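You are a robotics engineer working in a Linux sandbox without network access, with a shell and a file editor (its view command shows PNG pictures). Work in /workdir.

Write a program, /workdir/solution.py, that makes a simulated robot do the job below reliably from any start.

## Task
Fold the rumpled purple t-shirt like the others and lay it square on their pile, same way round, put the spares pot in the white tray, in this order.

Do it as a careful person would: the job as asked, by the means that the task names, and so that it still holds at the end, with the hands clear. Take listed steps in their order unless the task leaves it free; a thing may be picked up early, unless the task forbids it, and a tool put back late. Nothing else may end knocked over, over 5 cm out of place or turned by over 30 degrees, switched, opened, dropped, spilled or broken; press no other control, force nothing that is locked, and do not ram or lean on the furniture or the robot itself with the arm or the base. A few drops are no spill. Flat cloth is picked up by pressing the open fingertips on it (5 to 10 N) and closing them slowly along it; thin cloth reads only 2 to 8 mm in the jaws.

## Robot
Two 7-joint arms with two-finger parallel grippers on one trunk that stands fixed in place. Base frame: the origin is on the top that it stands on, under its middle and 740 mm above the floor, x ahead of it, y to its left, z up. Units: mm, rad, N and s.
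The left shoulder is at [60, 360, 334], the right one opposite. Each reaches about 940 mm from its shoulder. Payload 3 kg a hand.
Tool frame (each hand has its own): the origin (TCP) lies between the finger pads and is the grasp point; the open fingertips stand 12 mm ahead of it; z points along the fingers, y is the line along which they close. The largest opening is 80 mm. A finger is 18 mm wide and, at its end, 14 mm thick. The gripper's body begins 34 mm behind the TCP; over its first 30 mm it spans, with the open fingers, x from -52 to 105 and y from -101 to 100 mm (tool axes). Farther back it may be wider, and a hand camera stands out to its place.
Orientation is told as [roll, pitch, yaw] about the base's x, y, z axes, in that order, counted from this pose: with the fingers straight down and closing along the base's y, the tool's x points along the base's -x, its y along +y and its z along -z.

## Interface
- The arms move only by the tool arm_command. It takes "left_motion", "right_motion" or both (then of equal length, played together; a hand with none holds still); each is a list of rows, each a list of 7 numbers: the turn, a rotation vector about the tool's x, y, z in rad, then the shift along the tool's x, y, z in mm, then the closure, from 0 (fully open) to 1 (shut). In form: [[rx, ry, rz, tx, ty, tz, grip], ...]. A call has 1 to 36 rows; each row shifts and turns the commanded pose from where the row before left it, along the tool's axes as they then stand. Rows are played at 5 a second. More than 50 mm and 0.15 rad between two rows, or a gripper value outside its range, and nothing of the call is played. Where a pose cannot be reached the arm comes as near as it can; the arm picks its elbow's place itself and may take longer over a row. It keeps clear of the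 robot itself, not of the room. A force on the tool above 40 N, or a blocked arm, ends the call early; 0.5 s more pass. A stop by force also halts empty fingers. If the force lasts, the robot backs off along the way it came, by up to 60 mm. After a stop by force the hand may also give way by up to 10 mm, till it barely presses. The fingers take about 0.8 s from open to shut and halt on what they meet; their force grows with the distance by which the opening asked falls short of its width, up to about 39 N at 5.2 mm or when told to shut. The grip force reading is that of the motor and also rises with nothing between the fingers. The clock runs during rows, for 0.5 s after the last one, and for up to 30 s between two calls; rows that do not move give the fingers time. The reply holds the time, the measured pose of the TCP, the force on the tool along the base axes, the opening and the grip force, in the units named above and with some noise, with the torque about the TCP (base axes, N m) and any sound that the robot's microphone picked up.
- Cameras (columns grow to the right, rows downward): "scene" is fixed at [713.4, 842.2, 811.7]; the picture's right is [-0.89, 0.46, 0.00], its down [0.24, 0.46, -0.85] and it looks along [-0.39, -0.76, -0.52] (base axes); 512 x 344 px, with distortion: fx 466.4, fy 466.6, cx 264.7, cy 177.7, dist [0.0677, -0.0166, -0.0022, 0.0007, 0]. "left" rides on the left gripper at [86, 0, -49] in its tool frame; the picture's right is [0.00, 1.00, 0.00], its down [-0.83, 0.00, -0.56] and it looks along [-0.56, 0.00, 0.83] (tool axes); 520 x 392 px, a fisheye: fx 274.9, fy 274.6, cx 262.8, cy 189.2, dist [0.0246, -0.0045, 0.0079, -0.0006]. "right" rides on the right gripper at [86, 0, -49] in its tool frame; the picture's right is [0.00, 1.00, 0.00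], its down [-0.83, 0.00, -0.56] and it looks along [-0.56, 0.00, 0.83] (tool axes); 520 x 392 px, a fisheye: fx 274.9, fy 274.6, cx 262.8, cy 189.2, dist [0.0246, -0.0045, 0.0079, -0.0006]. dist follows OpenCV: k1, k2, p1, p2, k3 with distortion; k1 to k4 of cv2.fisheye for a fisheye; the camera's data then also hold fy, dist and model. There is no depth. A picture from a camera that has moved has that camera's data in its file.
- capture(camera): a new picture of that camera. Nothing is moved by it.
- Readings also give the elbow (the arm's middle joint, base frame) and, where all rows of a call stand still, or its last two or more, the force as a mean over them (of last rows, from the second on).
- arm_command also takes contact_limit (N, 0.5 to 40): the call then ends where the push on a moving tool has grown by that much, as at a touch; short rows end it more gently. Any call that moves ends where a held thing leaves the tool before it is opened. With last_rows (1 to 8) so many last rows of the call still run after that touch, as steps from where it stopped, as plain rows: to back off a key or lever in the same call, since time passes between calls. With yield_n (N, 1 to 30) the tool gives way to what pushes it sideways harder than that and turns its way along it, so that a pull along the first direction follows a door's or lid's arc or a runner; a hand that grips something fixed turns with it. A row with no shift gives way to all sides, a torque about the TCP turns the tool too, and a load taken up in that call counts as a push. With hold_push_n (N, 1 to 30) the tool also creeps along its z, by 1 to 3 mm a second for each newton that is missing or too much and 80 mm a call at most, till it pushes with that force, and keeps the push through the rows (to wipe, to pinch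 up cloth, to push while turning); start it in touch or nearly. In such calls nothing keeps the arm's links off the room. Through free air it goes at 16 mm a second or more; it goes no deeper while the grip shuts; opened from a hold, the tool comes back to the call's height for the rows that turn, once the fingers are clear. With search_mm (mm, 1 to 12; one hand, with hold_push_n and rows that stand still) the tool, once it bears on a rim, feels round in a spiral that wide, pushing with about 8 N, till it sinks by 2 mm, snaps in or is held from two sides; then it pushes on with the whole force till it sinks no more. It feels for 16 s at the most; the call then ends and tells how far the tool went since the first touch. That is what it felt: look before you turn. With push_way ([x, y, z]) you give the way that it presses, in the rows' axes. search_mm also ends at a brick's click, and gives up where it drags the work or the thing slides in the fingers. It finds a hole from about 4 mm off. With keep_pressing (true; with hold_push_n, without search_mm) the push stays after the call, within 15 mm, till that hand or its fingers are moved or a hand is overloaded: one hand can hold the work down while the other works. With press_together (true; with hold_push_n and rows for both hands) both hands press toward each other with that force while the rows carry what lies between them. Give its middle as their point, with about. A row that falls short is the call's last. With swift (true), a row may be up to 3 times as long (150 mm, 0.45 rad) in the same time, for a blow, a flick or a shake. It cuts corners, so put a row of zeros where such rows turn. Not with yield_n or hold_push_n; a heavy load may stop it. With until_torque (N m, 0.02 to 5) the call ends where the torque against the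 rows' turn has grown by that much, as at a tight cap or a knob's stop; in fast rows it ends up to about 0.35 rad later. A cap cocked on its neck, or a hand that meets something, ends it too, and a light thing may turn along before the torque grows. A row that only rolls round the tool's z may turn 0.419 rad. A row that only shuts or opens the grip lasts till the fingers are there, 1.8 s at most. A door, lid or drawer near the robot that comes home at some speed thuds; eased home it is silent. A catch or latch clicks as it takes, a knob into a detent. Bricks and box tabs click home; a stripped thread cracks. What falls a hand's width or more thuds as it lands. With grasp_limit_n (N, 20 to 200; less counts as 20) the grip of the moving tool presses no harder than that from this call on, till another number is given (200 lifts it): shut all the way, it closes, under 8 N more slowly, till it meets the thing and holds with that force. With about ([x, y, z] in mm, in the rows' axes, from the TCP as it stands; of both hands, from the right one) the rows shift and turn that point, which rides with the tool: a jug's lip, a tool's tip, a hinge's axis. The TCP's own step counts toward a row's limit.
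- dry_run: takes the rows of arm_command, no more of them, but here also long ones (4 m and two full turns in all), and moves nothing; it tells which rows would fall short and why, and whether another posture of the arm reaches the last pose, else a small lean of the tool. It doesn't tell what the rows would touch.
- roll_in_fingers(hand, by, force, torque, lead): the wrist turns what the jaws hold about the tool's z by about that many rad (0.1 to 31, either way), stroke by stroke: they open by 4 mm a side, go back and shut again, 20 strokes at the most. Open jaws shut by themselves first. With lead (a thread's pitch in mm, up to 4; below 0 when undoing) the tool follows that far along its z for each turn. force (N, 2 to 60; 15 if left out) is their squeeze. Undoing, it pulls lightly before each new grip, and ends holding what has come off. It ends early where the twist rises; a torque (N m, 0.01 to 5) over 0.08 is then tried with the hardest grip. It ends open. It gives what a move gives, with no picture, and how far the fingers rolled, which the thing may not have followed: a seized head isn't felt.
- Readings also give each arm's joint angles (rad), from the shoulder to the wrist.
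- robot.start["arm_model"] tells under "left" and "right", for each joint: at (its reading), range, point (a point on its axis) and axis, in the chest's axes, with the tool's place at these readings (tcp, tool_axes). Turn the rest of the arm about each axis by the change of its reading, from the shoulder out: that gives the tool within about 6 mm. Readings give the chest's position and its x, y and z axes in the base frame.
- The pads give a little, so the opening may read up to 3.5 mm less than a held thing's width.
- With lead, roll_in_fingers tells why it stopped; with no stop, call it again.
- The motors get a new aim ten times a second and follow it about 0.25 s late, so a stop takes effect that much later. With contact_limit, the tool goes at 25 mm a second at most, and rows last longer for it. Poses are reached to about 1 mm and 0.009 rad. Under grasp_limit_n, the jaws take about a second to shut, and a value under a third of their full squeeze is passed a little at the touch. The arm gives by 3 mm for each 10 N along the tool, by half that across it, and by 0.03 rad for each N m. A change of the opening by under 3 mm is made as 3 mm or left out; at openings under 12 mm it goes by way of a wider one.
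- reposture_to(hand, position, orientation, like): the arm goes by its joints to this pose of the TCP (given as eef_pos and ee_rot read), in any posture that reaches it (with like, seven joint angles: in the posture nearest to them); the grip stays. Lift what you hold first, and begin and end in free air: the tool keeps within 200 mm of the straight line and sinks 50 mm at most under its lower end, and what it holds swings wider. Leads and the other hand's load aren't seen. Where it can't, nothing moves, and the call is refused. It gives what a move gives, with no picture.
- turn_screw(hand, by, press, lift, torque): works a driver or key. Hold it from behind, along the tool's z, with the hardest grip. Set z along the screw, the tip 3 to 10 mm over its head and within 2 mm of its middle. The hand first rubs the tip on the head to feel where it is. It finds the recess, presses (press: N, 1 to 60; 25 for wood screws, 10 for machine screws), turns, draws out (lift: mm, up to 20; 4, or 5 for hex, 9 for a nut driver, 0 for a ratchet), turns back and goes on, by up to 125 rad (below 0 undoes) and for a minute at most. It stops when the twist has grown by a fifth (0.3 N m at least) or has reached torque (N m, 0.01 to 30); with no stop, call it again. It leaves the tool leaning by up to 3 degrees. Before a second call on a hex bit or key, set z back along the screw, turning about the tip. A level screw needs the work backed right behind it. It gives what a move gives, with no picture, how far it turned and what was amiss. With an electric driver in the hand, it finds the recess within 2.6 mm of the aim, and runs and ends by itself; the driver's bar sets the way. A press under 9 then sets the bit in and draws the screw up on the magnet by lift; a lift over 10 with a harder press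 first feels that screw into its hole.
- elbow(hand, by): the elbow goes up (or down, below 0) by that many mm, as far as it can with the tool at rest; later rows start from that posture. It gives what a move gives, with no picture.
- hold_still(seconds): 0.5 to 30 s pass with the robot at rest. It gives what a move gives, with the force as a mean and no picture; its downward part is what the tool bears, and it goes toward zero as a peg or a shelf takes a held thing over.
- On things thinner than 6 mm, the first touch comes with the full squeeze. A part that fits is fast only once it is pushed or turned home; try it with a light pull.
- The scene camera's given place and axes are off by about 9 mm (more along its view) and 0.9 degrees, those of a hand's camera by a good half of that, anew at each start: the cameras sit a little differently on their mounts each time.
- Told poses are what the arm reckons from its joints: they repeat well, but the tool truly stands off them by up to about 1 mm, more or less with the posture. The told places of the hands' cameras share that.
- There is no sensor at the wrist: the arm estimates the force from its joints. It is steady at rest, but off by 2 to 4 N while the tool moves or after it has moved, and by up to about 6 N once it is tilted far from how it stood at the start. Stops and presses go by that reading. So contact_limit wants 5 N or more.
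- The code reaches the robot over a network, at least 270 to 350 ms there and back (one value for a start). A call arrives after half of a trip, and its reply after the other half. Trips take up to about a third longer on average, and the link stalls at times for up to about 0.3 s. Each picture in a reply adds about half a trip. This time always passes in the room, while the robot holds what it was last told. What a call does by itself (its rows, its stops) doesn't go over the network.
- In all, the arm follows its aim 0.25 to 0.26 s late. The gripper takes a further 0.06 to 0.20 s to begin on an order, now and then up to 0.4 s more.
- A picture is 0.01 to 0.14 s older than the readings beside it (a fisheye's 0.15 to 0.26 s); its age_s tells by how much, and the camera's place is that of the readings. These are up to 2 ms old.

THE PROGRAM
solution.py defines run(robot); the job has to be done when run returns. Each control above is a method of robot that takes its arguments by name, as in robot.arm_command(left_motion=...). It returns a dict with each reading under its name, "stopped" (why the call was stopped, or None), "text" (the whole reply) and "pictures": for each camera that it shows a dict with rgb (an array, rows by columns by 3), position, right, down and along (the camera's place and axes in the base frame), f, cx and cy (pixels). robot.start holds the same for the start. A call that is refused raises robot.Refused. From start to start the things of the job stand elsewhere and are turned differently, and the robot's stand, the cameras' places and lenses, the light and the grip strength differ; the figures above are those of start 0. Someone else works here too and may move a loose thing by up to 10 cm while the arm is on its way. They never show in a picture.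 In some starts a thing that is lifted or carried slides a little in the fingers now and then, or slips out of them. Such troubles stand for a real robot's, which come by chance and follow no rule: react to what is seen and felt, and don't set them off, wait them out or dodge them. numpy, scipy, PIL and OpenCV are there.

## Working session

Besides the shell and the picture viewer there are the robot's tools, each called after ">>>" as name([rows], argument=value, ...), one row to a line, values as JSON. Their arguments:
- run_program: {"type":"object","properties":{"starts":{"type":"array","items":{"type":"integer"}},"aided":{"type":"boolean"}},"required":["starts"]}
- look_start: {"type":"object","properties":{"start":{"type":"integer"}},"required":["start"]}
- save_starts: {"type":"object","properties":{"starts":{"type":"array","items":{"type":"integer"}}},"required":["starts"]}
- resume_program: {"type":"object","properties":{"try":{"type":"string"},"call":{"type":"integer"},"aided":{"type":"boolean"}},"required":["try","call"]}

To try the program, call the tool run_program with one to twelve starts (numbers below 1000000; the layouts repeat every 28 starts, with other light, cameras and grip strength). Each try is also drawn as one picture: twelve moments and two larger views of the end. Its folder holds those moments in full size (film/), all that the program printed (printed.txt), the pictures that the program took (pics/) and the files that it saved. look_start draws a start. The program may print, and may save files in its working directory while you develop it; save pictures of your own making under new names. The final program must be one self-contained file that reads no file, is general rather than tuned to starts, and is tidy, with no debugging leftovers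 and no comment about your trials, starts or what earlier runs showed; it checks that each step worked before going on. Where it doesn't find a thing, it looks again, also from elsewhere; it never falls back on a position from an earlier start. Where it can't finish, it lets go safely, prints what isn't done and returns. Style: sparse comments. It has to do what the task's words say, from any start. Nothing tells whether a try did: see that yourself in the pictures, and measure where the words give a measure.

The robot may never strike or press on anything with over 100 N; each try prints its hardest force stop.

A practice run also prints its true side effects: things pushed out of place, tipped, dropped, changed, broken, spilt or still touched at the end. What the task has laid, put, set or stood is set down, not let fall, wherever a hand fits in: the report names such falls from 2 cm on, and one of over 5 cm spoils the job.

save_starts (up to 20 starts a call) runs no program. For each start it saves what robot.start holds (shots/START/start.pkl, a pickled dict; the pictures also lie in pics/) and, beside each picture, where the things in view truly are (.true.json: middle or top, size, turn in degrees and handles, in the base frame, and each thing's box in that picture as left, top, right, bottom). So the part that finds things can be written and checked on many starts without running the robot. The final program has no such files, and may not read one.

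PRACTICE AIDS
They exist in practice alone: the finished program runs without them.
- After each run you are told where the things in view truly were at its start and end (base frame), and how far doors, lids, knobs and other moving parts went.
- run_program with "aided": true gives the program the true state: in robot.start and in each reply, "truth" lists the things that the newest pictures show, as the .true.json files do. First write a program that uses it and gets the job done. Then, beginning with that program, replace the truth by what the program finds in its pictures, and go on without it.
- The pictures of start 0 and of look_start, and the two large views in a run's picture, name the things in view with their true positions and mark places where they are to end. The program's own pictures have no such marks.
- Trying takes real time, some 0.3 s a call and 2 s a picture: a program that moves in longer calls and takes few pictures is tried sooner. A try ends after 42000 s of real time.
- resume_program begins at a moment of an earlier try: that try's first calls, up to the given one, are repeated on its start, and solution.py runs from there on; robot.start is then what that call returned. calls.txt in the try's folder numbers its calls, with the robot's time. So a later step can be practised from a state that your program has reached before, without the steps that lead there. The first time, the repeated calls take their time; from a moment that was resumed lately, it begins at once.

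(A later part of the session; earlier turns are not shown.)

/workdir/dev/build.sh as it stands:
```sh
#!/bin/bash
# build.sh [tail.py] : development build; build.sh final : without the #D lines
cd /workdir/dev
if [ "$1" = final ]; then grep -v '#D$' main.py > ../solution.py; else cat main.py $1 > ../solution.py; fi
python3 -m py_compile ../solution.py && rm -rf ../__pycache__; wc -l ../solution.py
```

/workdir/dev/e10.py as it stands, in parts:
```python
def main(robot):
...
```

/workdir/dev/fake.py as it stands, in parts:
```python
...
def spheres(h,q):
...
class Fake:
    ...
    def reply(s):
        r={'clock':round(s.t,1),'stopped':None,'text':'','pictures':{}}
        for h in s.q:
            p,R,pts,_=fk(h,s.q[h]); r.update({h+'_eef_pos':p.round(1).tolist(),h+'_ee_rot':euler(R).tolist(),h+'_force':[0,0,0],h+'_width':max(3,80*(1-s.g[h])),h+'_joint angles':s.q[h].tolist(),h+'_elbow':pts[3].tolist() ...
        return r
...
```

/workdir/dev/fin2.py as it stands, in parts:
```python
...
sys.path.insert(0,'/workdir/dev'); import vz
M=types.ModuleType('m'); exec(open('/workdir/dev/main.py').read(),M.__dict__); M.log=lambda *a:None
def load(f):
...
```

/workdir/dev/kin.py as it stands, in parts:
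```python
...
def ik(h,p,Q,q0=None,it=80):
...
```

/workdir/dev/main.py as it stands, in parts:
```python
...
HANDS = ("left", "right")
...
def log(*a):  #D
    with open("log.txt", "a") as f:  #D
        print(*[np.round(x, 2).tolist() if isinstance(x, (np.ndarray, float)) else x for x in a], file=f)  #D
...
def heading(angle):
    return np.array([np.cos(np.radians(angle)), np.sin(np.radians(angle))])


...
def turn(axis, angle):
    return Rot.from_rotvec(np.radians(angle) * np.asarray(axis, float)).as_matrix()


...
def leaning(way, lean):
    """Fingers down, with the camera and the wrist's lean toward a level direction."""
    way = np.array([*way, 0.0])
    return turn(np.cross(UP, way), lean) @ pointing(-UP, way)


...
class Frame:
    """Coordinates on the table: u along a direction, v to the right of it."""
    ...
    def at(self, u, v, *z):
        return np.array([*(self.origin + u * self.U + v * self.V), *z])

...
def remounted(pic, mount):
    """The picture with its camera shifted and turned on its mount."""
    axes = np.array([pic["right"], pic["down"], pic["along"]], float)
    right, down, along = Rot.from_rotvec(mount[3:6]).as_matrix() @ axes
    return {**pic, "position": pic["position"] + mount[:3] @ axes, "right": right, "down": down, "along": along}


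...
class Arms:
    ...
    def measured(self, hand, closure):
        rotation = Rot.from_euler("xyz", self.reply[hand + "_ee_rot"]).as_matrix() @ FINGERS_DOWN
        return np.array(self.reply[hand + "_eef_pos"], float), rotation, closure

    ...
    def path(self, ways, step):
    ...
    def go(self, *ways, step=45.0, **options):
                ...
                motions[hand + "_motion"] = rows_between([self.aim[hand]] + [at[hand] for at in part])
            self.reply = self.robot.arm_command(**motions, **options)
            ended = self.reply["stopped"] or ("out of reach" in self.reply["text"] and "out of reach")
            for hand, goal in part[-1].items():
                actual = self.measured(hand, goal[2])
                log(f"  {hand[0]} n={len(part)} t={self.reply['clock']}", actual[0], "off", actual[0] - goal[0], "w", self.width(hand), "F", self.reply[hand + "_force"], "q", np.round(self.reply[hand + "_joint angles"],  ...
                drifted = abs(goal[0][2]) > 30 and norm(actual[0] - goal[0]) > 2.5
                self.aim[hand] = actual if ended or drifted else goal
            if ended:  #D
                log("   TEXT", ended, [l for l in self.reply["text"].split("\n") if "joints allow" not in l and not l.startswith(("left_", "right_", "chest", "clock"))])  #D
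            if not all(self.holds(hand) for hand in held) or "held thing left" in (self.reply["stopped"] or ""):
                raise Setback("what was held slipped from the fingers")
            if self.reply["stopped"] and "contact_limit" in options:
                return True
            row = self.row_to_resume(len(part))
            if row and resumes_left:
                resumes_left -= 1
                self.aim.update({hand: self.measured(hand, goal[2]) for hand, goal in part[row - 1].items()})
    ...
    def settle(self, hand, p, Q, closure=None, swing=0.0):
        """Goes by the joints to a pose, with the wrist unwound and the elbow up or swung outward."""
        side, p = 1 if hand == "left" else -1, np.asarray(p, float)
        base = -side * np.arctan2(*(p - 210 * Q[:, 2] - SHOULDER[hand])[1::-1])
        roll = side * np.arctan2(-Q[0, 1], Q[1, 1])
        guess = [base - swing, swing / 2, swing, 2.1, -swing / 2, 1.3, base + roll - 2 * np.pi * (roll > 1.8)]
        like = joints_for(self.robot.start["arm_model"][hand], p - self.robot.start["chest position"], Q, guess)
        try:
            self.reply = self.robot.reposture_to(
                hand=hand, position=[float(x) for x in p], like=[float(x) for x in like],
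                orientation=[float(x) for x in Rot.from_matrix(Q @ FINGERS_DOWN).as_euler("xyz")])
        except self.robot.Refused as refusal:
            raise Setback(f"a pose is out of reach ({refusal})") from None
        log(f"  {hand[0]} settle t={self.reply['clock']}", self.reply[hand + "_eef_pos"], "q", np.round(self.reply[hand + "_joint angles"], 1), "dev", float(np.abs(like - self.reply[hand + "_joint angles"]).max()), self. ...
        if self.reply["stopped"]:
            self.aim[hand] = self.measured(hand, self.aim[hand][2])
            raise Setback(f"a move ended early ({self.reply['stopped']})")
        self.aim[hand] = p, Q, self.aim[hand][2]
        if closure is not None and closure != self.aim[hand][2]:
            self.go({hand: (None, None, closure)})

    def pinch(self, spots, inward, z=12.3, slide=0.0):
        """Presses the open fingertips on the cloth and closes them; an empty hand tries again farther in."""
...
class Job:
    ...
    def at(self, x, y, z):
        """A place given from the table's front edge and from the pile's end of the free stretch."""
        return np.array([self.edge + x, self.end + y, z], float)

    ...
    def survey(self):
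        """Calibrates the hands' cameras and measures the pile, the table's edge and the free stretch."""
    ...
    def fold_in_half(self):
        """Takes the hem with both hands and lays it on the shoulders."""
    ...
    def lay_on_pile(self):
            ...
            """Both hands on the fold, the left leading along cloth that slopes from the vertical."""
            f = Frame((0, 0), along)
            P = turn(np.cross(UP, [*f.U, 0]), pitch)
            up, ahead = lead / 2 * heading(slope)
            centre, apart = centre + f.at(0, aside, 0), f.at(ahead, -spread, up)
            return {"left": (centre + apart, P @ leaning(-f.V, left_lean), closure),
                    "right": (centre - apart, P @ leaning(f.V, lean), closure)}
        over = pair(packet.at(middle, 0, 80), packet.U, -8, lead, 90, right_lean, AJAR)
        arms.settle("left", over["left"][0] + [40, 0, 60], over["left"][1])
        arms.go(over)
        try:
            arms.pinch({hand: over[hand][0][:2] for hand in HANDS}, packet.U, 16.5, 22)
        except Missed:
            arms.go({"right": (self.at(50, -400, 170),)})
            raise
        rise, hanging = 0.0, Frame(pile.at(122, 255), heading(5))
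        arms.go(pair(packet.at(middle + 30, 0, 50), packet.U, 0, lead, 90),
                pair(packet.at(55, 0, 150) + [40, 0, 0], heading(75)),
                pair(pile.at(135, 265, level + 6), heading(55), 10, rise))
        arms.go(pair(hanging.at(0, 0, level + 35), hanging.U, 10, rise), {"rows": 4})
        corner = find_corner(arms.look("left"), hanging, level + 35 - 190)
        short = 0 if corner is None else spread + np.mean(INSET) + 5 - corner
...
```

View /tmp/m.png

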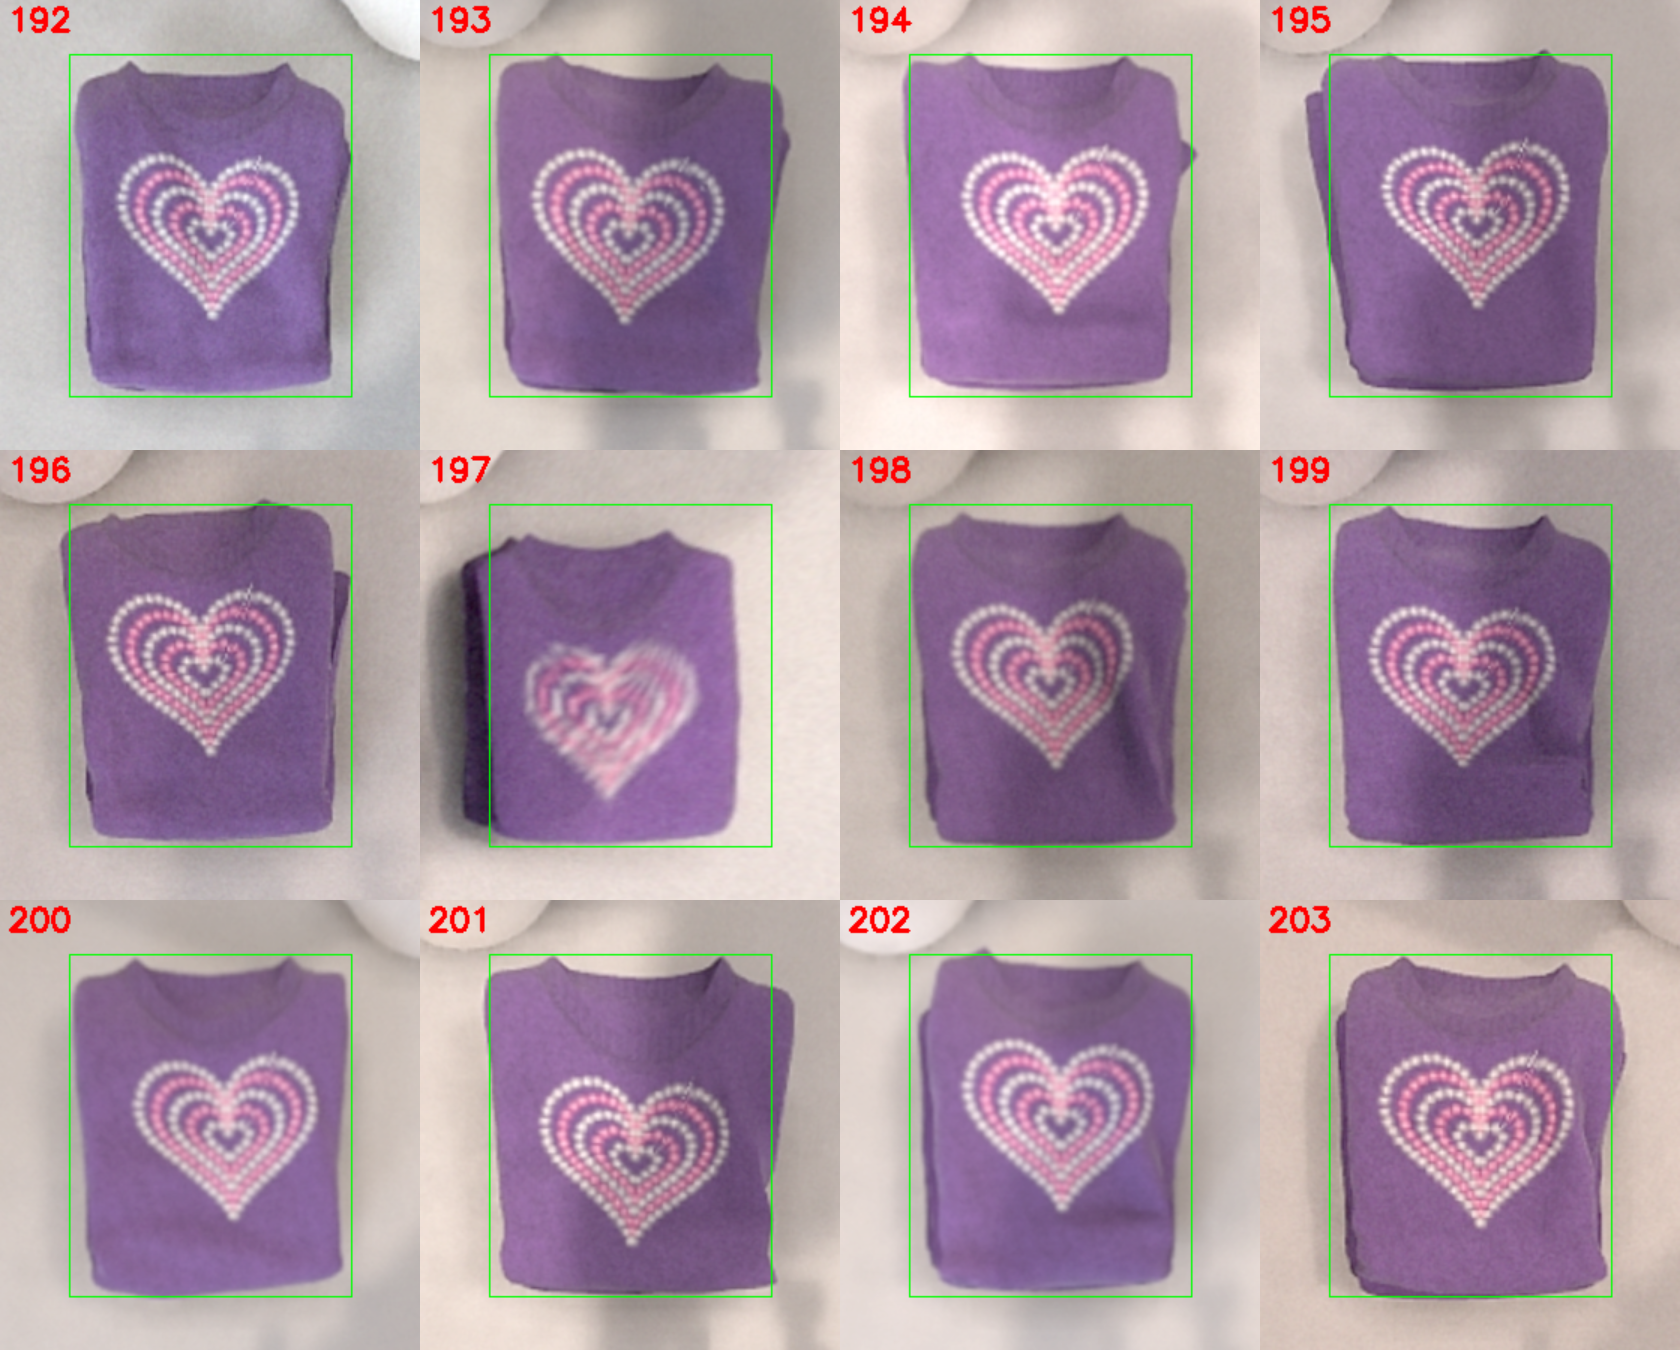

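```bash
cd /workdir/dev && cat > relog.py <<'E'
"""relog.py run_start : rebuilds the survey and strip lines of a log from a try's pictures."""
import sys,glob,types,os,numpy as np
sys.path.insert(0,'/workdir/dev'); import vz
M=types.ModuleType('m'); exec(open('/workdir/dev/main.py').read(),M.__dict__)
d='/workdir/runs/'+sys.argv[1]; os.chdir(d)
def load(f):
    p=vz.load(f); return {k:(np.array(v) if isinstance(v,list) else v) for k,v in p.items()}
F={h:sorted(glob.glob(d+'/pics/*_%s.png'%h))[1:] for h in M.HANDS}
class A:
    mount={h:np.zeros(6) for h in M.HANDS}
    def go(s,*a,**k): pass
    settle=pinch=go
    def holds(s,h): return True
    def place(s,h): return np.zeros(3)
    def look(s,h): return M.remounted(load(F[h].pop(0)),s.mount[h])
j=M.Job.__new__(M.Job); j.arms=A(); j.pile=j.heart=None
j.survey(); F['left']=[d+'/pics/%s_left.png'%sys.argv[2]]; j.fold_in_half(); print(open('log.txt').read())
E
python3 relog.py 089_start197 079
python3 - <<'E'
p='/workdir/dev/main.py'
s=open(p).read()
s=s.replace('''            if ended:  #D
''','''            if ended or "leant" in self.reply["text"] or "would" in self.reply["text"]:  #D
''')
s=s.replace('''        if self.reply["stopped"]:
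            self.aim[hand] = self.measured(hand, self.aim[hand][2])
''','''        if "leant" in self.reply["text"]:  #D
            log("   TEXT", re.findall(".*leant.*", self.reply["text"]))  #D
        if self.reply["stopped"]:
            self.aim[hand] = self.measured(hand, self.aim[hand][2])
''')
old='''        arms.settle("left", over["left"][0] + [40, 0, 60], over["left"][1])
        arms.go(over)
        try:
            arms.pinch({hand: over[hand][0][:2] for hand in HANDS}, packet.U, 16.5, 22)
'''
new='''        arms.settle("left", over["left"][0] + [40, 0, 60], over["left"][1])
        arms.settle("left", *over["left"])
        arms.go(over)
        try:
            arms.pinch({hand: over[hand][0][:2] for hand in HANDS}, packet.U, 16.5, 22)
'''
assert old in s
open(p,'w').write(s.replace(old,new))
E
python3 mktail.py 089_start197 'for s in (job.lay_on_pile, job.check_pile):
    log("STEP", s.__name__); s()' && ./build.sh tail.py
```

```text
   calibrate [-1.79, -2.42, 1.92] [-0.45, 0.16, -0.02] [132.36, -145.11, 293.84, 482.97, 40.13, 472.03] 1.66 ['+++', '++-', '-++', '-++']
   calibrate [-0.71, 7.07, 2.22] [0.03, -0.11, -0.04] [131.06, -144.68, 293.14, 498.43, 41.0, 474.58] 1.77 ['+-+', '+--', '+++', '+-+']
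   skew 0.34 -0.0
   pile [293.67, 482.4] (array([278.9, 483.6]), 220, 182)
   tray 0.85 [300.0, -228.0]
survey edge 474.0 pile [278.87, 483.61] [1.0, 0.02] side 386.61 end 371.61 pot [130.0, -144.86] mount {'left': [-1.793564194670555, -2.4203260812328606, 1.9178376939411643, -0.00783794944207317, 0.0027684140076430276, -0.0004210989251846404], 'right': [-0.708264967461338, 7.0697911728754415, 2.224633248863506, 0.0005660680981167567, -0.0019991214770132245, -0.0006870883234327593]}
strip [344.53, -13.52] 84.77 hem -45.25 -60.03 top 374.69 sides [(-79, 75), (-82, 81), (-82, 84), (-79, 82), (-76, 83), (-85, 85), (-86, 87)]
hem grips {'right': np.float64(-59.13725630548154), 'left': np.float64(67.7572451583445)} {'left': np.float64(-37.99826090446467), 'right': np.float64(-36.71489466112356)}

1155 ../solution.py
```

>>> resume_program(try="089_start197", call=67)

```text
start 197: the program ran to its end; ended at 239 s after 22 calls; force stops 0; side effects: none; picture: runs/091_start197/film.png
truly, at the start (base frame, mm): purple t-shirt middle [212.0, 45.0, 22.0], its own corners (two of the hem, then the upper outer ends) [[264.0, 65.0, 3.0], [208.0, 40.0, 2.0], [184.0, 110.0, 1.0], [247.0, -73.0, 2.0]], the middle of its top edge [164.0, 14.0, 2.0], 22% lying open; spares pot middle [131.0, -145.0, 17.0], turned -120.0 degrees; order tray top [295.0, -222.0, 4.0], turned 94.0 degrees; white tray middle [295.0, -222.0, 11.0], turned 94.0 degrees
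truly, at the end (base frame, mm): purple t-shirt middle [282.0, 488.0, 57.0], its own corners (two of the hem, then the upper outer ends) [[186.0, 456.0, 49.0], [190.0, 534.0, 51.0], [239.0, 437.0, 65.0], [245.0, 550.0, 54.0]], the middle of its top edge [174.0, 486.0, 43.0], 25% lying open; spares pot middle [131.0, -145.0, 17.0], turned -120.0 degrees; order tray top [295.0, -222.0, 4.0], turned 94.0 degrees; folded purple t-shirt middle [275.0, 485.0, 31.0], turned 91.0 degrees; folded purple t-shirt middle [265.0, 481.0, 10.0], turned 89.0 degrees; white tray middle [295.0, -222.0, 11.0], turned 94.0 degrees
```

```bash
cd /workdir && d=runs/$(ls runs | tail -1); echo $d; cut -c1-220 $d/log.txt
```

```text
runs/091_start197
survey edge 474.0 pile [278.87, 483.61] [1.0, 0.02] side 386.61 end 371.61 pot None mount {'left': [-1.793564194670555, -2.4203260812328606, 1.9178376939411643, -0.00783794944207317, 0.0027684140076430276, -0.00042109892
STEP lay_on_pile
  r settle t=191.9 [524.7, -28.2, 170.4] q [0.5, 0.6, 0.1, 1.7, 0.3, 1.4, -2.7] dev 0.05 None
  r n=1 t=193.2 [524.6, -28.2, 170.1] off [0.6, 0.19, 0.1] w 55.8 F [-0.4, -0.1, 0.3] q [0.5, 0.6, 0.1, 1.7, 0.3, 1.4, -2.7]
  l settle t=198.4 [388.2, 482.2, 311.4] q [-0.2, -0.2, -0.0, 2.3, -0.2, 1.6, -0.2] dev 0.05 None
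  l n=1 t=199.5 [387.9, 482.3, 311.2] off [0.33, -0.1, -0.09] w 47.9 F [2.7, -1.1, 0.5] q [-0.2, -0.2, -0.0, 2.3, -0.2, 1.6, -0.2]
   look left []
   skew 0.35 0.0
   pile [293.68, 482.34] (array([279.2, 484.1]), 220, 182)
  l settle t=202.6 [406.7, 211.4, 341.7] q [0.3, -0.2, 0.0, 2.2, 0.2, 1.7, 0.3] dev 0.01 None
   look left []
packet [362.96, 140.17] length 233.96 extent 0.0 215.2 sides [(-81, 81), (-81, 80), (-84, 81), (-89, 82), (-88, 82), (-87, 82)]
  l settle t=205.6 [342.4, 153.1, 140.4] q [0.5, -0.1, 0.1, 2.7, -0.0, 0.7, 0.6] dev 0.11 None
  l settle t=207.0 [301.7, 153.4, 79.6] q [0.6, 0.0, 0.1, 2.8, -0.0, 0.5, 0.7] dev 0.15 None
  l n=5 t=210.0 [302.1, 153.9, 80.0] off [0.17, 0.32, 0.0] w 47.9 F [-0.1, 0.6, -0.1] q [0.6, 0.0, 0.1, 2.8, -0.0, 0.5, 0.7]
  r n=5 t=210.0 [417.8, 144.0, 80.5] off [0.25, -0.15, 0.5] w 49.7 F [0.0, -2.2, 1.1] q [0.8, 0.7, 0.1, 1.7, 0.6, 1.1, -2.6]
  l n=12 t=213.8 [306.0, 173.0, 20.4] off [2.07, -2.49, 3.9] w 7.9 F [0.1, -4.6, 12.2] q [0.6, 0.3, 0.1, 2.8, -0.2, 0.3, 0.7]
  r n=12 t=213.8 [422.0, 165.8, 21.9] off [2.44, -0.26, 5.4] w 7.6 F [0.5, -3.9, 14.6] q [0.8, 0.9, 0.1, 1.5, 0.6, 1.1, -2.6]
  l n=9 t=216.6 [368.3, 256.7, 281.2] off [-0.05, -0.22, 0.24] w 7.6 F [0.1, -2.2, 0.6] q [0.2, -0.5, 0.0, 2.7, 0.1, 1.2, -0.4]
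  r n=9 t=216.6 [464.1, 189.6, 281.1] off [0.72, -0.79, 0.14] w 6.1 F [1.1, -1.0, 1.2] q [0.8, 0.6, 0.0, 1.3, 0.6, 1.5, -1.9]
  l n=11 t=220.4 [401.1, 292.7, 310.1] off [0.56, -0.16, 0.14] w 7.2 F [-0.9, -2.3, 0.0] q [0.3, -0.5, -0.1, 2.6, -0.1, 1.3, -1.2]
  r n=11 t=220.4 [410.4, 177.2, 310.0] off [-0.25, -0.11, 0.04] w 6.1 F [0.9, -0.3, 1.6] q [0.9, 0.2, 0.0, 2.0, 0.9, 0.7, -1.4]
   look left []
hang lead -1.15 rise 0.0 corner 90.17 short -1.17 spread 58
  l n=10 t=224.0 [185.9, 543.5, 280.1] off [-0.5, -0.27, 0.46] w 6.8 F [1.5, 0.8, -0.9] q [-0.0, -0.4, -0.4, 2.7, -0.6, 1.8, -1.8]
  r n=10 t=224.0 [188.2, 427.4, 280.0] off [-0.52, -0.4, 0.36] w 5.8 F [3.1, 0.1, 2.0] q [1.1, 0.7, 0.2, 1.4, 1.2, 1.0, -0.7]
  l n=8 t=226.5 [368.4, 547.5, 71.2] off [0.71, 0.1, -0.22] w 6.8 F [-2.2, 0.0, 1.3] q [0.0, 0.3, -0.4, 2.5, -0.3, 1.0, -1.7]
  r n=8 t=226.5 [369.7, 431.8, 71.9] off [-0.31, 0.38, 0.48] w 5.8 F [-0.2, -0.3, 3.5] q [1.0, 1.3, 0.1, 0.7, 1.0, 0.9, -0.9]
  l n=9 t=229.7 [440.7, 521.7, 220.8] off [0.56, -0.14, 0.8] w 36.0 F [-0.8, -1.5, -0.7] q [0.1, 0.1, -0.4, 2.2, -0.2, 1.4, -1.5]
  r n=9 t=229.7 [436.9, 201.6, 219.3] off [0.36, -0.11, -0.7] w 36.0 F [0.7, 1.3, 1.6] q [0.7, 0.5, 0.1, 1.8, 1.2, 1.0, -1.3]
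STEP check_pile
  r settle t=232.8 [406.6, -268.1, 331.0] q [0.2, -0.2, 0.0, 2.3, 0.1, 1.7, 0.2] dev 0.0 None
  r n=1 t=234.1 [406.6, -268.1, 331.1] off [-0.3, 0.29, -0.19] w 47.9 F [1.9, 0.2, 0.9] q [0.2, -0.2, 0.0, 2.3, 0.1, 1.7, 0.2]
  l settle t=236.8 [388.2, 484.8, 320.9] q [-0.2, -0.2, -0.0, 2.3, -0.2, 1.6, -0.2] dev 0.03 None
  l n=1 t=238.3 [387.4, 485.3, 320.7] off [-0.35, 0.39, -0.59] w 47.9 F [0.5, -1.0, -0.3] q [-0.2, -0.2, -0.0, 2.3, -0.2, 1.6, -0.2]
   look left []
   skew 0.32 -0.04
final [277.9, 485.52] [1.0, -0.06] 223.66 187.07 from [278.87, 483.61] heart -1.03
```

```bash
cd /workdir/dev && cat > /tmp/t.py <<'E'
import sys,types; sys.path.insert(0,'/workdir/dev')
import numpy as np, kin
from fake import spheres
M=types.ModuleType('m'); exec(open('/workdir/dev/main.py').read(),M.__dict__)
def worst(ql,qr,n=4):
    a,b=spheres('left',np.array(ql)),spheres('right',np.array(qr))
    return sorted((round(np.linalg.norm(c-c2)-r-r2),k,k2) for k,(c,r) in a.items() for k2,(c2,r2) in b.items() if k2[0] in 'BWFE' or k[0] in 'BWFE')[:n]
def pair(U,ll,rl,pitch=-8):
    f=M.Frame((0,0),U); P=M.turn(np.cross(M.UP,[*f.U,0]),pitch)
    return P@M.leaning(-f.V,ll),P@M.leaning(f.V,rl)
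for ax in (84.8,88,92):
  for pitch in (-8,0):
    U=M.heading(ax); f=M.Frame((363,140),U); Ql,Qr=pair(U,-10,36,pitch)
    pl,pr=f.at(7,-62,80),f.at(7,54,80)
    ql=kin.ik('left',pl,Ql,[.6,.02,.1,2.8,0,.5,.7])[0]
    print('axis',ax,'pitch',pitch,ql.round(2))
    q=np.array([.5,.6,.1,1.7,.3,1.4,-2.7]); p0=np.array([524,-28,170.]); Q0=M.leaning(f.V,35)
    w=kin.Rot.from_matrix(Q0.T@Qr).as_rotvec()
    for t in (0,.2,.4,.6,.7,.8,.9,1):
        q=kin.ik('right',p0+t*(pr-p0),Q0@kin.Rot.from_rotvec(t*w).as_matrix(),q)[0]
        if t>.5: print('  ',t,q.round(2),worst(ql,q))
    for z in (50,20):
        ql=kin.ik('left',[*pl[:2],z],Ql,ql)[0]; q=kin.ik('right',[*pr[:2],z],Qr,q)[0]; print('   z',z,ql.round(2),worst(ql,q))
E
python3 /tmp/t.py
```

```text
axis 84.8 pitch -8 [ 0.6   0.03  0.1   2.83 -0.03  0.5   0.66]
   0.6 [ 0.56  0.64  0.15  1.73  0.42  1.22 -2.61] [(115, 'J2', 'B'), (123, 'J2', 'B1'), (133, 'fl', 'B'), (139, 'fl', 'B1')]
   0.7 [ 0.58  0.66  0.17  1.72  0.43  1.19 -2.61] [(99, 'J2', 'B'), (105, 'J2', 'B1'), (116, 'fl', 'B'), (121, 'fl', 'B1')]
   0.8 [ 0.59  0.69  0.18  1.71  0.45  1.16 -2.6 ] [(83, 'J2', 'B'), (87, 'J2', 'B1'), (100, 'fl', 'B'), (103, 'fl', 'B1')]
   0.9 [ 0.61  0.71  0.19  1.7   0.46  1.13 -2.59] [(68, 'J2', 'B'), (70, 'J2', 'B1'), (85, 'fl', 'B'), (86, 'fl', 'B1')]
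   1 [ 0.63  0.74  0.21  1.69  0.47  1.1  -2.59] [(53, 'J2', 'B'), (53, 'J2', 'B1'), (69, 'fl', 'B1'), (70, 'J2', 'W')]
   z 50 [ 0.6   0.15  0.09  2.81 -0.07  0.4   0.69] [(53, 'J2', 'B1'), (54, 'J2', 'B'), (69, 'fl', 'B1'), (70, 'J2', 'W')]
   z 20 [ 0.61  0.27  0.07  2.79 -0.12  0.31  0.72] [(53, 'J2', 'B1'), (54, 'J2', 'B'), (69, 'J2', 'W'), (69, 'fl', 'B1')]
axis 84.8 pitch 0 [0.59 0.01 0.11 2.87 0.25 0.41 0.38]
   0.6 [ 0.59  0.67  0.13  1.68  0.37  1.28 -2.53] [(115, 'J2', 'B'), (126, 'J2', 'B1'), (132, 'fl', 'B'), (140, 'J4', 'B')]
   0.7 [ 0.61  0.69  0.14  1.66  0.37  1.26 -2.51] [(97, 'J2', 'B'), (108, 'J2', 'B1'), (115, 'fl', 'B'), (123, 'fl', 'B1')]
   0.8 [ 0.63  0.72  0.15  1.64  0.38  1.24 -2.49] [(81, 'J2', 'B'), (90, 'J2', 'B1'), (98, 'fl', 'B'), (105, 'fl', 'B1')]
   0.9 [ 0.65  0.75  0.16  1.62  0.39  1.22 -2.47] [(65, 'J2', 'B'), (72, 'J2', 'B1'), (83, 'fl', 'B'), (88, 'fl', 'B1')]
   1 [ 0.68  0.78  0.17  1.59  0.39  1.21 -2.45] [(51, 'J2', 'B'), (55, 'J2', 'B1'), (68, 'fl', 'B'), (71, 'fl', 'B1')]
   z 50 [0.6  0.14 0.12 2.85 0.29 0.3  0.34] [(51, 'J2', 'B'), (55, 'J2', 'B1'), (68, 'fl', 'B'), (71, 'fl', 'B1')]
   z 20 [0.58 0.27 0.14 2.82 0.33 0.21 0.3 ] [(51, 'J2', 'B'), (55, 'J2', 'B1'), (68, 'fl', 'B'), (70, 'fl', 'B1')]
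axis 88 pitch -8 [ 0.61  0.04  0.11  2.82 -0.    0.51  0.7 ]
   0.6 [ 0.56  0.66  0.15  1.69  0.39  1.25 -2.64] [(113, 'J2', 'B'), (120, 'J2', 'B1'), (130, 'fl', 'B'), (137, 'fl', 'B1')]
   0.7 [ 0.58  0.68  0.17  1.69  0.4   1.22 -2.63] [(97, 'J2', 'B'), (103, 'J2', 'B1'), (115, 'fl', 'B'), (119, 'fl', 'B1')]
   0.8 [ 0.6   0.71  0.18  1.68  0.42  1.19 -2.62] [(82, 'J2', 'B'), (86, 'J2', 'B1'), (99, 'fl', 'B'), (102, 'fl', 'B1')]
   0.9 [ 0.62  0.73  0.2   1.66  0.43  1.16 -2.61] [(67, 'J2', 'B'), (69, 'J2', 'B1'), (85, 'fl', 'B'), (85, 'fl', 'B1')]
   1 [ 0.64  0.76  0.21  1.65  0.44  1.14 -2.61] [(53, 'J2', 'B1'), (54, 'J2', 'B'), (69, 'fl', 'B1'), (70, 'J2', 'W')]
   z 50 [ 0.61  0.15  0.1   2.81 -0.04  0.41  0.72] [(53, 'J2', 'B1'), (54, 'J2', 'B'), (69, 'J2', 'W'), (69, 'fl', 'B1')]
   z 20 [ 0.62  0.27  0.08  2.78 -0.07  0.31  0.75] [(53, 'J2', 'B1'), (55, 'J2', 'B'), (68, 'J2', 'W'), (69, 'fl', 'B1')]
axis 88 pitch 0 [0.6  0.02 0.12 2.87 0.28 0.4  0.42]
   0.6 [ 0.59  0.68  0.14  1.65  0.34  1.31 -2.56] [(112, 'J2', 'B'), (124, 'J2', 'B1'), (129, 'fl', 'B'), (138, 'J4', 'B')]
   0.7 [ 0.61  0.71  0.15  1.63  0.34  1.29 -2.54] [(96, 'J2', 'B'), (105, 'J2', 'B1'), (113, 'fl', 'B'), (121, 'fl', 'B1')]
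   0.8 [ 0.64  0.74  0.16  1.61  0.35  1.27 -2.51] [(80, 'J2', 'B'), (88, 'J2', 'B1'), (97, 'fl', 'B'), (103, 'fl', 'B1')]
   0.9 [ 0.66  0.77  0.17  1.58  0.36  1.26 -2.49] [(65, 'J2', 'B'), (71, 'J2', 'B1'), (82, 'fl', 'B'), (87, 'fl', 'B1')]
   1 [ 0.68  0.8   0.18  1.55  0.36  1.24 -2.47] [(51, 'J2', 'B'), (55, 'J2', 'B1'), (68, 'fl', 'B'), (70, 'fl', 'B1')]
   z 50 [0.6  0.14 0.13 2.85 0.32 0.3  0.38] [(51, 'J2', 'B'), (55, 'J2', 'B1'), (69, 'fl', 'B'), (70, 'fl', 'B1')]
   z 20 [0.59 0.27 0.15 2.82 0.37 0.2  0.33] [(51, 'J2', 'B'), (54, 'J2', 'B1'), (69, 'fl', 'B'), (70, 'fl', 'B1')]
axis 92 pitch -8 [0.61 0.04 0.11 2.81 0.03 0.51 0.74]
   0.6 [ 0.57  0.68  0.16  1.66  0.35  1.29 -2.67] [(110, 'J2', 'B'), (117, 'J2', 'B1'), (128, 'fl', 'B'), (134, 'W', 'B')]
   0.7 [ 0.59  0.7   0.17  1.65  0.36  1.26 -2.66] [(95, 'J2', 'B'), (100, 'J2', 'B1'), (112, 'fl', 'B'), (117, 'fl', 'B1')]
   0.8 [ 0.61  0.73  0.19  1.63  0.38  1.23 -2.65] [(80, 'J2', 'B'), (84, 'J2', 'B1'), (98, 'fl', 'B'), (100, 'fl', 'B1')]
   0.9 [ 0.63  0.76  0.2   1.62  0.39  1.21 -2.64] [(67, 'J2', 'B'), (68, 'J2', 'B1'), (84, 'fl', 'B'), (84, 'fl', 'B1')]
   1 [ 0.64  0.79  0.21  1.6   0.4   1.18 -2.63] [(53, 'J2', 'B1'), (55, 'J2', 'B'), (69, 'J2', 'W'), (69, 'fl', 'B1')]
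   z 50 [0.61 0.16 0.11 2.8  0.01 0.41 0.76] [(53, 'J2', 'B1'), (55, 'J2', 'B'), (68, 'J2', 'W'), (69, 'fl', 'B1')]
   z 20 [ 0.62  0.28  0.09  2.77 -0.03  0.32  0.78] [(53, 'J2', 'B1'), (56, 'J2', 'B'), (67, 'J2', 'W'), (69, 'fl', 'B1')]
axis 92 pitch 0 [0.6  0.02 0.12 2.87 0.31 0.4  0.47]
   0.6 [ 0.6   0.7   0.14  1.61  0.3   1.34 -2.59] [(109, 'J2', 'B'), (120, 'J2', 'B1'), (126, 'fl', 'B'), (135, 'J4', 'B')]
   0.7 [ 0.62  0.73  0.15  1.59  0.31  1.33 -2.57] [(93, 'J2', 'B'), (103, 'J2', 'B1'), (110, 'fl', 'B'), (118, 'fl', 'B1')]
   0.8 [ 0.65  0.76  0.16  1.57  0.31  1.31 -2.54] [(78, 'J2', 'B'), (86, 'J2', 'B1'), (95, 'fl', 'B'), (101, 'fl', 'B1')]
   0.9 [ 0.67  0.79  0.17  1.54  0.32  1.3  -2.52] [(64, 'J2', 'B'), (70, 'J2', 'B1'), (81, 'fl', 'B'), (85, 'fl', 'B1')]
   1 [ 0.69  0.82  0.18  1.51  0.32  1.29 -2.5 ] [(51, 'J2', 'B'), (54, 'J2', 'B1'), (69, 'fl', 'B'), (70, 'fl', 'B1')]
   z 50 [0.6  0.15 0.14 2.84 0.36 0.29 0.42] [(51, 'J2', 'B'), (54, 'J2', 'B1'), (69, 'fl', 'B'), (70, 'fl', 'B1')]
   z 20 [0.59 0.27 0.16 2.81 0.41 0.2  0.37] [(52, 'J2', 'B'), (54, 'J2', 'B1'), (69, 'fl', 'B'), (70, 'fl', 'B1')]
```

```bash
cd /workdir && python3 - <<'E'
import glob,re
for d in sorted(glob.glob('runs/07[0-9]_start*')+glob.glob('runs/08[0-9]_start*'),key=lambda d:int(d.split('start')[1])):
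    try: t=open(d+'/log.txt').read()
    except: continue
    if '\npacket' not in t: continue
    s=t[t.index('\npacket'):]
    L=re.findall(r"  l (?:settle|n=\d+) t=(\S+) (\[.*?\]).* q (\[.*?\])",s)[:5]
    if len(L)<5 or eval(L[0][1])[1]<0: continue
    print(d[5:],eval(L[1][1])[:2],*['%.1f %s'%(float(b[0])-float(a[0]),eval(b[2])[:4]) for a,b in zip(L,L[1:4])])
E
```

```text
080_start97 [308.3, 171.3] 3.2 [0.6, 0.0, 0.1, 2.8] 3.8 [0.6, 0.3, -0.0, 2.8] 2.5 [0.3, -0.5, -0.0, 2.7]
070_start120 [294.4, 166.3] 2.0 [0.6, 0.0, 0.1, 2.9] 3.8 [0.6, 0.2, -0.0, 2.9] 2.7 [0.3, -0.5, -0.0, 2.7]
070_start121 [300.5, 166.8] 2.7 [0.6, 0.0, 0.1, 2.9] 3.8 [0.6, 0.2, -0.0, 2.8] 2.6 [0.3, -0.5, -0.0, 2.7]
070_start122 [289.5, 157.2] 2.5 [0.6, 0.0, 0.1, 2.9] 3.4 [0.6, 0.2, 0.0, 2.9] 3.4 [0.3, -0.5, -0.0, 2.7]
070_start123 [297.2, 159.7] 2.5 [0.6, 0.0, 0.2, 2.9] 3.2 [0.6, 0.2, -0.0, 2.8] 2.7 [0.3, -0.5, -0.0, 2.7]
070_start124 [291.6, 167.3] 4.3 [-0.8, -0.3, 1.7, 2.8] 3.3 [-1.2, -0.5, 2.2, 2.8] 3.5 [-0.5, -0.6, 0.7, 2.6]
070_start125 [291.8, 161.6] 2.3 [0.6, 0.0, 0.1, 2.9] 3.8 [0.6, 0.2, 0.0, 2.9] 2.6 [0.3, -0.5, -0.0, 2.7]
070_start127 [290.6, 168.3] 2.3 [0.6, -0.0, 0.1, 2.9] 3.7 [0.6, 0.2, -0.0, 2.9] 2.5 [0.3, -0.5, -0.1, 2.7]
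070_start128 [289.8, 176.9] 2.1 [0.6, -0.0, 0.1, 2.9] 3.3 [0.6, 0.2, -0.0, 2.9] 2.6 [0.3, -0.5, -0.0, 2.7]
070_start129 [290.1, 166.1] 4.4 [-0.8, -0.4, 1.7, 2.8] 3.8 [-1.2, -0.6, 2.2, 2.8] 2.7 [-0.5, -0.7, 0.8, 2.6]
070_start130 [295.5, 160.6] 1.8 [0.6, 0.0, 0.1, 2.9] 3.7 [0.6, 0.2, -0.0, 2.8] 2.6 [0.3, -0.5, -0.0, 2.7]
070_start143 [293.4, 155.1] 1.8 [0.6, 0.0, 0.1, 2.9] 3.8 [0.7, 0.2, -0.0, 2.8] 2.8 [0.3, -0.5, -0.0, 2.7]
084_start145 [298.4, 162.1] 2.0 [0.6, 0.0, 0.1, 2.9] 3.2 [0.6, 0.2, -0.0, 2.8] 2.8 [0.3, -0.5, -0.0, 2.7]
084_start146 [294.0, 167.9] 2.5 [0.6, -0.0, 0.1, 2.9] 3.3 [0.6, 0.2, 0.0, 2.9] 2.4 [0.3, -0.5, -0.0, 2.7]
084_start148 [291.0, 174.8] 2.7 [0.6, -0.0, 0.1, 2.9] 3.2 [0.6, 0.2, 0.0, 2.9] 2.7 [0.3, -0.5, -0.0, 2.7]
084_start149 [294.9, 155.6] 2.0 [0.6, 0.0, 0.1, 2.8] 3.2 [0.6, 0.2, 0.0, 2.8] 2.8 [0.3, -0.5, -0.0, 2.7]
085_start149 [294.9, 155.0] 2.8 [0.6, 0.0, 0.1, 2.8] 3.2 [0.6, 0.2, 0.0, 2.8] 2.8 [0.3, -0.5, -0.0, 2.7]
084_start150 [312.5, 168.3] 2.6 [0.5, 0.0, 0.1, 2.8] 3.4 [0.6, 0.3, -0.0, 2.8] 2.6 [0.3, -0.5, -0.0, 2.7]
084_start151 [290.2, 161.4] 4.4 [-0.8, -0.3, 1.7, 2.8] 3.3 [-1.3, -0.5, 2.2, 2.8] 3.6 [-0.5, -0.6, 0.7, 2.6]
084_start152 [293.5, 174.0] 2.8 [0.5, -0.0, 0.1, 2.9] 3.1 [0.7, 0.2, -0.1, 2.9] 2.5 [0.4, -0.5, -0.2, 2.7]
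086_start152 [293.6, 173.3] 2.7 [0.5, -0.0, 0.1, 2.9] 3.5 [0.7, 0.2, -0.1, 2.9] 2.5 [0.4, -0.5, -0.1, 2.7]
084_start153 [293.3, 162.1] 2.0 [0.6, 0.0, 0.1, 2.9] 3.6 [0.6, 0.2, 0.0, 2.8] 2.6 [0.3, -0.5, -0.0, 2.7]
084_start155 [291.9, 160.9] 2.1 [0.6, 0.0, 0.1, 2.9] 3.2 [0.6, 0.2, 0.0, 2.9] 2.7 [0.3, -0.5, -0.0, 2.7]
087_start156 [291.9, 176.2] 4.5 [-0.8, -0.5, 1.7, 2.8] 3.8 [-1.2, -0.6, 2.1, 2.8] 2.4 [-0.6, -0.7, 0.8, 2.6]
087_start157 [294.3, 172.3] 2.0 [0.6, -0.0, 0.1, 2.9] 3.2 [0.6, 0.2, -0.0, 2.9] 2.7 [0.3, -0.5, -0.0, 2.7]
087_start158 [286.5, 159.3] 2.5 [0.6, -0.0, 0.1, 2.9] 3.7 [0.6, 0.2, 0.0, 2.9] 3.4 [0.3, -0.5, -0.0, 2.7]
073_start160 [295.6, 164.5] 2.6 [0.5, 0.0, 0.1, 2.9] 3.9 [0.6, 0.2, -0.0, 2.9] 2.9 [0.3, -0.5, -0.0, 2.7]
073_start161 [292.1, 185.7] 2.1 [0.6, -0.0, 0.0, 2.9] 3.2 [0.6, 0.2, -0.0, 2.9] 2.5 [0.3, -0.5, -0.0, 2.7]
073_start163 [290.8, 174.1] 2.1 [0.6, -0.0, 0.1, 2.9] 3.3 [0.6, 0.2, 0.0, 2.9] 2.6 [0.3, -0.5, -0.0, 2.7]
073_start165 [294.5, 170.8] 2.5 [0.6, -0.0, 0.1, 2.9] 3.3 [0.6, 0.2, 0.0, 2.9] 2.5 [0.3, -0.5, -0.0, 2.7]
073_start166 [302.4, 175.7] 2.8 [0.5, 0.0, 0.1, 2.9] 3.5 [0.7, 0.2, -0.1, 2.9] 3.2 [0.5, -0.5, -0.2, 2.7]
077_start167 [297.1, 168.5] 4.4 [-0.8, -0.3, 1.7, 2.8] 4.0 [-1.3, -0.5, 2.2, 2.8] 2.8 [-0.5, -0.6, 0.7, 2.6]
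078_start167 [293.6, 166.1] 2.7 [0.6, 0.0, 0.1, 2.9] 3.8 [0.6, 0.2, 0.0, 2.9] 2.6 [0.3, -0.5, -0.0, 2.7]
073_start167 [290.0, 152.3] 1.8 [0.7, 0.0, 0.1, 2.9] 3.8 [0.6, 0.2, 0.0, 2.8] 2.8 [0.3, -0.5, -0.0, 2.7]
076_start167 [299.6, 166.0] 5.6 [-0.9, -0.3, 1.7, 2.8] 3.4 [-1.4, -0.5, 2.3, 2.8] 2.9 [-0.5, -0.6, 0.7, 2.6]
079_start167 [300.4, 180.9] 2.2 [0.6, -0.0, 0.1, 2.9] 3.2 [0.6, 0.2, -0.0, 2.9] 2.5 [0.3, -0.5, -0.0, 2.7]
083_start167 [300.3, 183.4] 2.5 [0.6, -0.0, 0.1, 2.9] 3.3 [0.6, 0.2, -0.0, 2.9] 2.4 [0.3, -0.5, 0.0, 2.7]
082_start167 [297.2, 167.4] 4.8 [-0.8, -0.3, 1.7, 2.8] 3.8 [-1.3, -0.5, 2.2, 2.8] 2.9 [-0.5, -0.6, 0.7, 2.6]
073_start168 [297.9, 172.9] 4.5 [-0.8, -0.5, 1.7, 2.8] 3.3 [-1.2, -0.6, 2.2, 2.8] 3.2 [-0.6, -0.7, 0.8, 2.6]
073_start169 [291.5, 166.7] 2.1 [0.6, -0.0, 0.1, 2.9] 3.7 [0.6, 0.2, -0.0, 2.9] 3.4 [0.3, -0.5, -0.0, 2.7]
073_start170 [291.9, 165.1] 4.3 [-0.8, -0.3, 1.7, 2.8] 3.8 [-1.3, -0.5, 2.2, 2.8] 2.7 [-0.5, -0.6, 0.7, 2.6]
087_start171 [291.9, 155.1] 2.0 [0.7, 0.0, 0.1, 2.9] 3.7 [0.7, 0.2, -0.0, 2.8] 2.8 [0.3, -0.5, -0.0, 2.7]
087_start173 [278.9, 159.8] 2.8 [0.6, -0.0, 0.1, 2.9] 3.2 [0.6, 0.2, 0.0, 2.9] 2.7 [0.3, -0.5, -0.0, 2.7]
087_start174 [299.4, 163.5] 3.4 [0.6, 0.0, 0.1, 2.9] 3.8 [0.6, 0.2, -0.0, 2.8] 2.7 [0.3, -0.5, -0.0, 2.7]
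087_start176 [291.5, 162.4] 3.0 [0.6, 0.0, 0.1, 2.9] 3.3 [0.6, 0.2, 0.0, 2.9] 2.7 [0.3, -0.5, -0.0, 2.7]
087_start177 [292.2, 166.8] 2.1 [0.6, -0.0, 0.1, 2.9] 3.8 [0.6, 0.2, -0.0, 2.9] 2.7 [0.3, -0.5, -0.0, 2.7]
087_start178 [286.7, 164.6] 4.4 [-0.7, -0.4, 1.7, 2.8] 3.8 [-1.2, -0.6, 2.2, 2.8] 2.9 [-0.5, -0.7, 0.7, 2.6]
087_start179 [297.1, 174.9] 2.0 [0.6, -0.0, 0.1, 2.9] 3.2 [0.6, 0.2, 0.0, 2.9] 2.5 [0.3, -0.5, -0.0, 2.7]
```

```bash
cd /workdir/dev && python3 mktail.py 089_start197 'rng = np.random.default_rng(1)
for i in range(14):
    ax, x, y, lead = rng.uniform(83, 93), rng.uniform(338, 374), rng.uniform(138, 166), rng.uniform(-4, 4)
    f = Frame((x, y), heading(ax)); P = turn(np.cross(UP, [*f.U, 0]), -8)
    def at(z):
        return {"left": (f.at(7 + lead / 2, -62, z), P @ leaning(-f.V, -10), AJAR), "right": (f.at(7 - lead / 2, 54, z), P @ leaning(f.V, 36), AJAR)}
    for method in ("old", "new"):
        log("CASE", method, i, float(ax), float(x), float(y))
        arms.settle("right", job.at(50, -400, 170), leaning(f.V, 35))
        arms.settle("left", at(80)["left"][0] + [40, 0, 60], at(80)["left"][1])
        try:
            if method == "new":
                arms.settle("left", *at(70)["left"][:2]); arms.go(at(70))
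            else:
                arms.go(at(80))
            arms.go(at(48))
        except Setback as e:
            log("SETBACK", e)
        arms.go({"right": (job.at(50, -400, 170),)})
        arms.go({"left": (arms.place("left") + [40, 0, 70],)})' && ./build.sh tail.py
```

```text
1173 ../solution.py
```

>>> resume_program(try="089_start197", call=67)

```text
start 197: the program ran to its end; ended at 548 s after 182 calls; force stops 0; side effects: none; picture: runs/092_start197/film.png
truly, at the start (base frame, mm): purple t-shirt middle [212.0, 45.0, 22.0], its own corners (two of the hem, then the upper outer ends) [[264.0, 65.0, 3.0], [208.0, 40.0, 2.0], [184.0, 110.0, 1.0], [247.0, -73.0, 2.0]], the middle of its top edge [164.0, 14.0, 2.0], 22% lying open; spares pot middle [131.0, -145.0, 17.0], turned -120.0 degrees; order tray top [295.0, -222.0, 4.0], turned 94.0 degrees; white tray middle [295.0, -222.0, 11.0], turned 94.0 degrees
truly, at the end (base frame, mm): purple t-shirt middle [367.0, 238.0, 14.0], its own corners (two of the hem, then the upper outer ends) [[386.0, 347.0, 9.0], [342.0, 348.0, 27.0], [430.0, 267.0, 5.0], [290.0, 270.0, 22.0]], the middle of its top edge [386.0, 342.0, 2.0], 24% lying open; spares pot middle [131.0, -145.0, 17.0], turned -120.0 degrees; order tray top [295.0, -222.0, 4.0], turned 94.0 degrees; white tray middle [295.0, -222.0, 11.0], turned 94.0 degrees; folded purple t-shirt middle [275.0, 485.0, 31.0], turned 91.0 degrees; folded purple t-shirt middle [265.0, 481.0, 10.0], turned 89.0 degrees
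```

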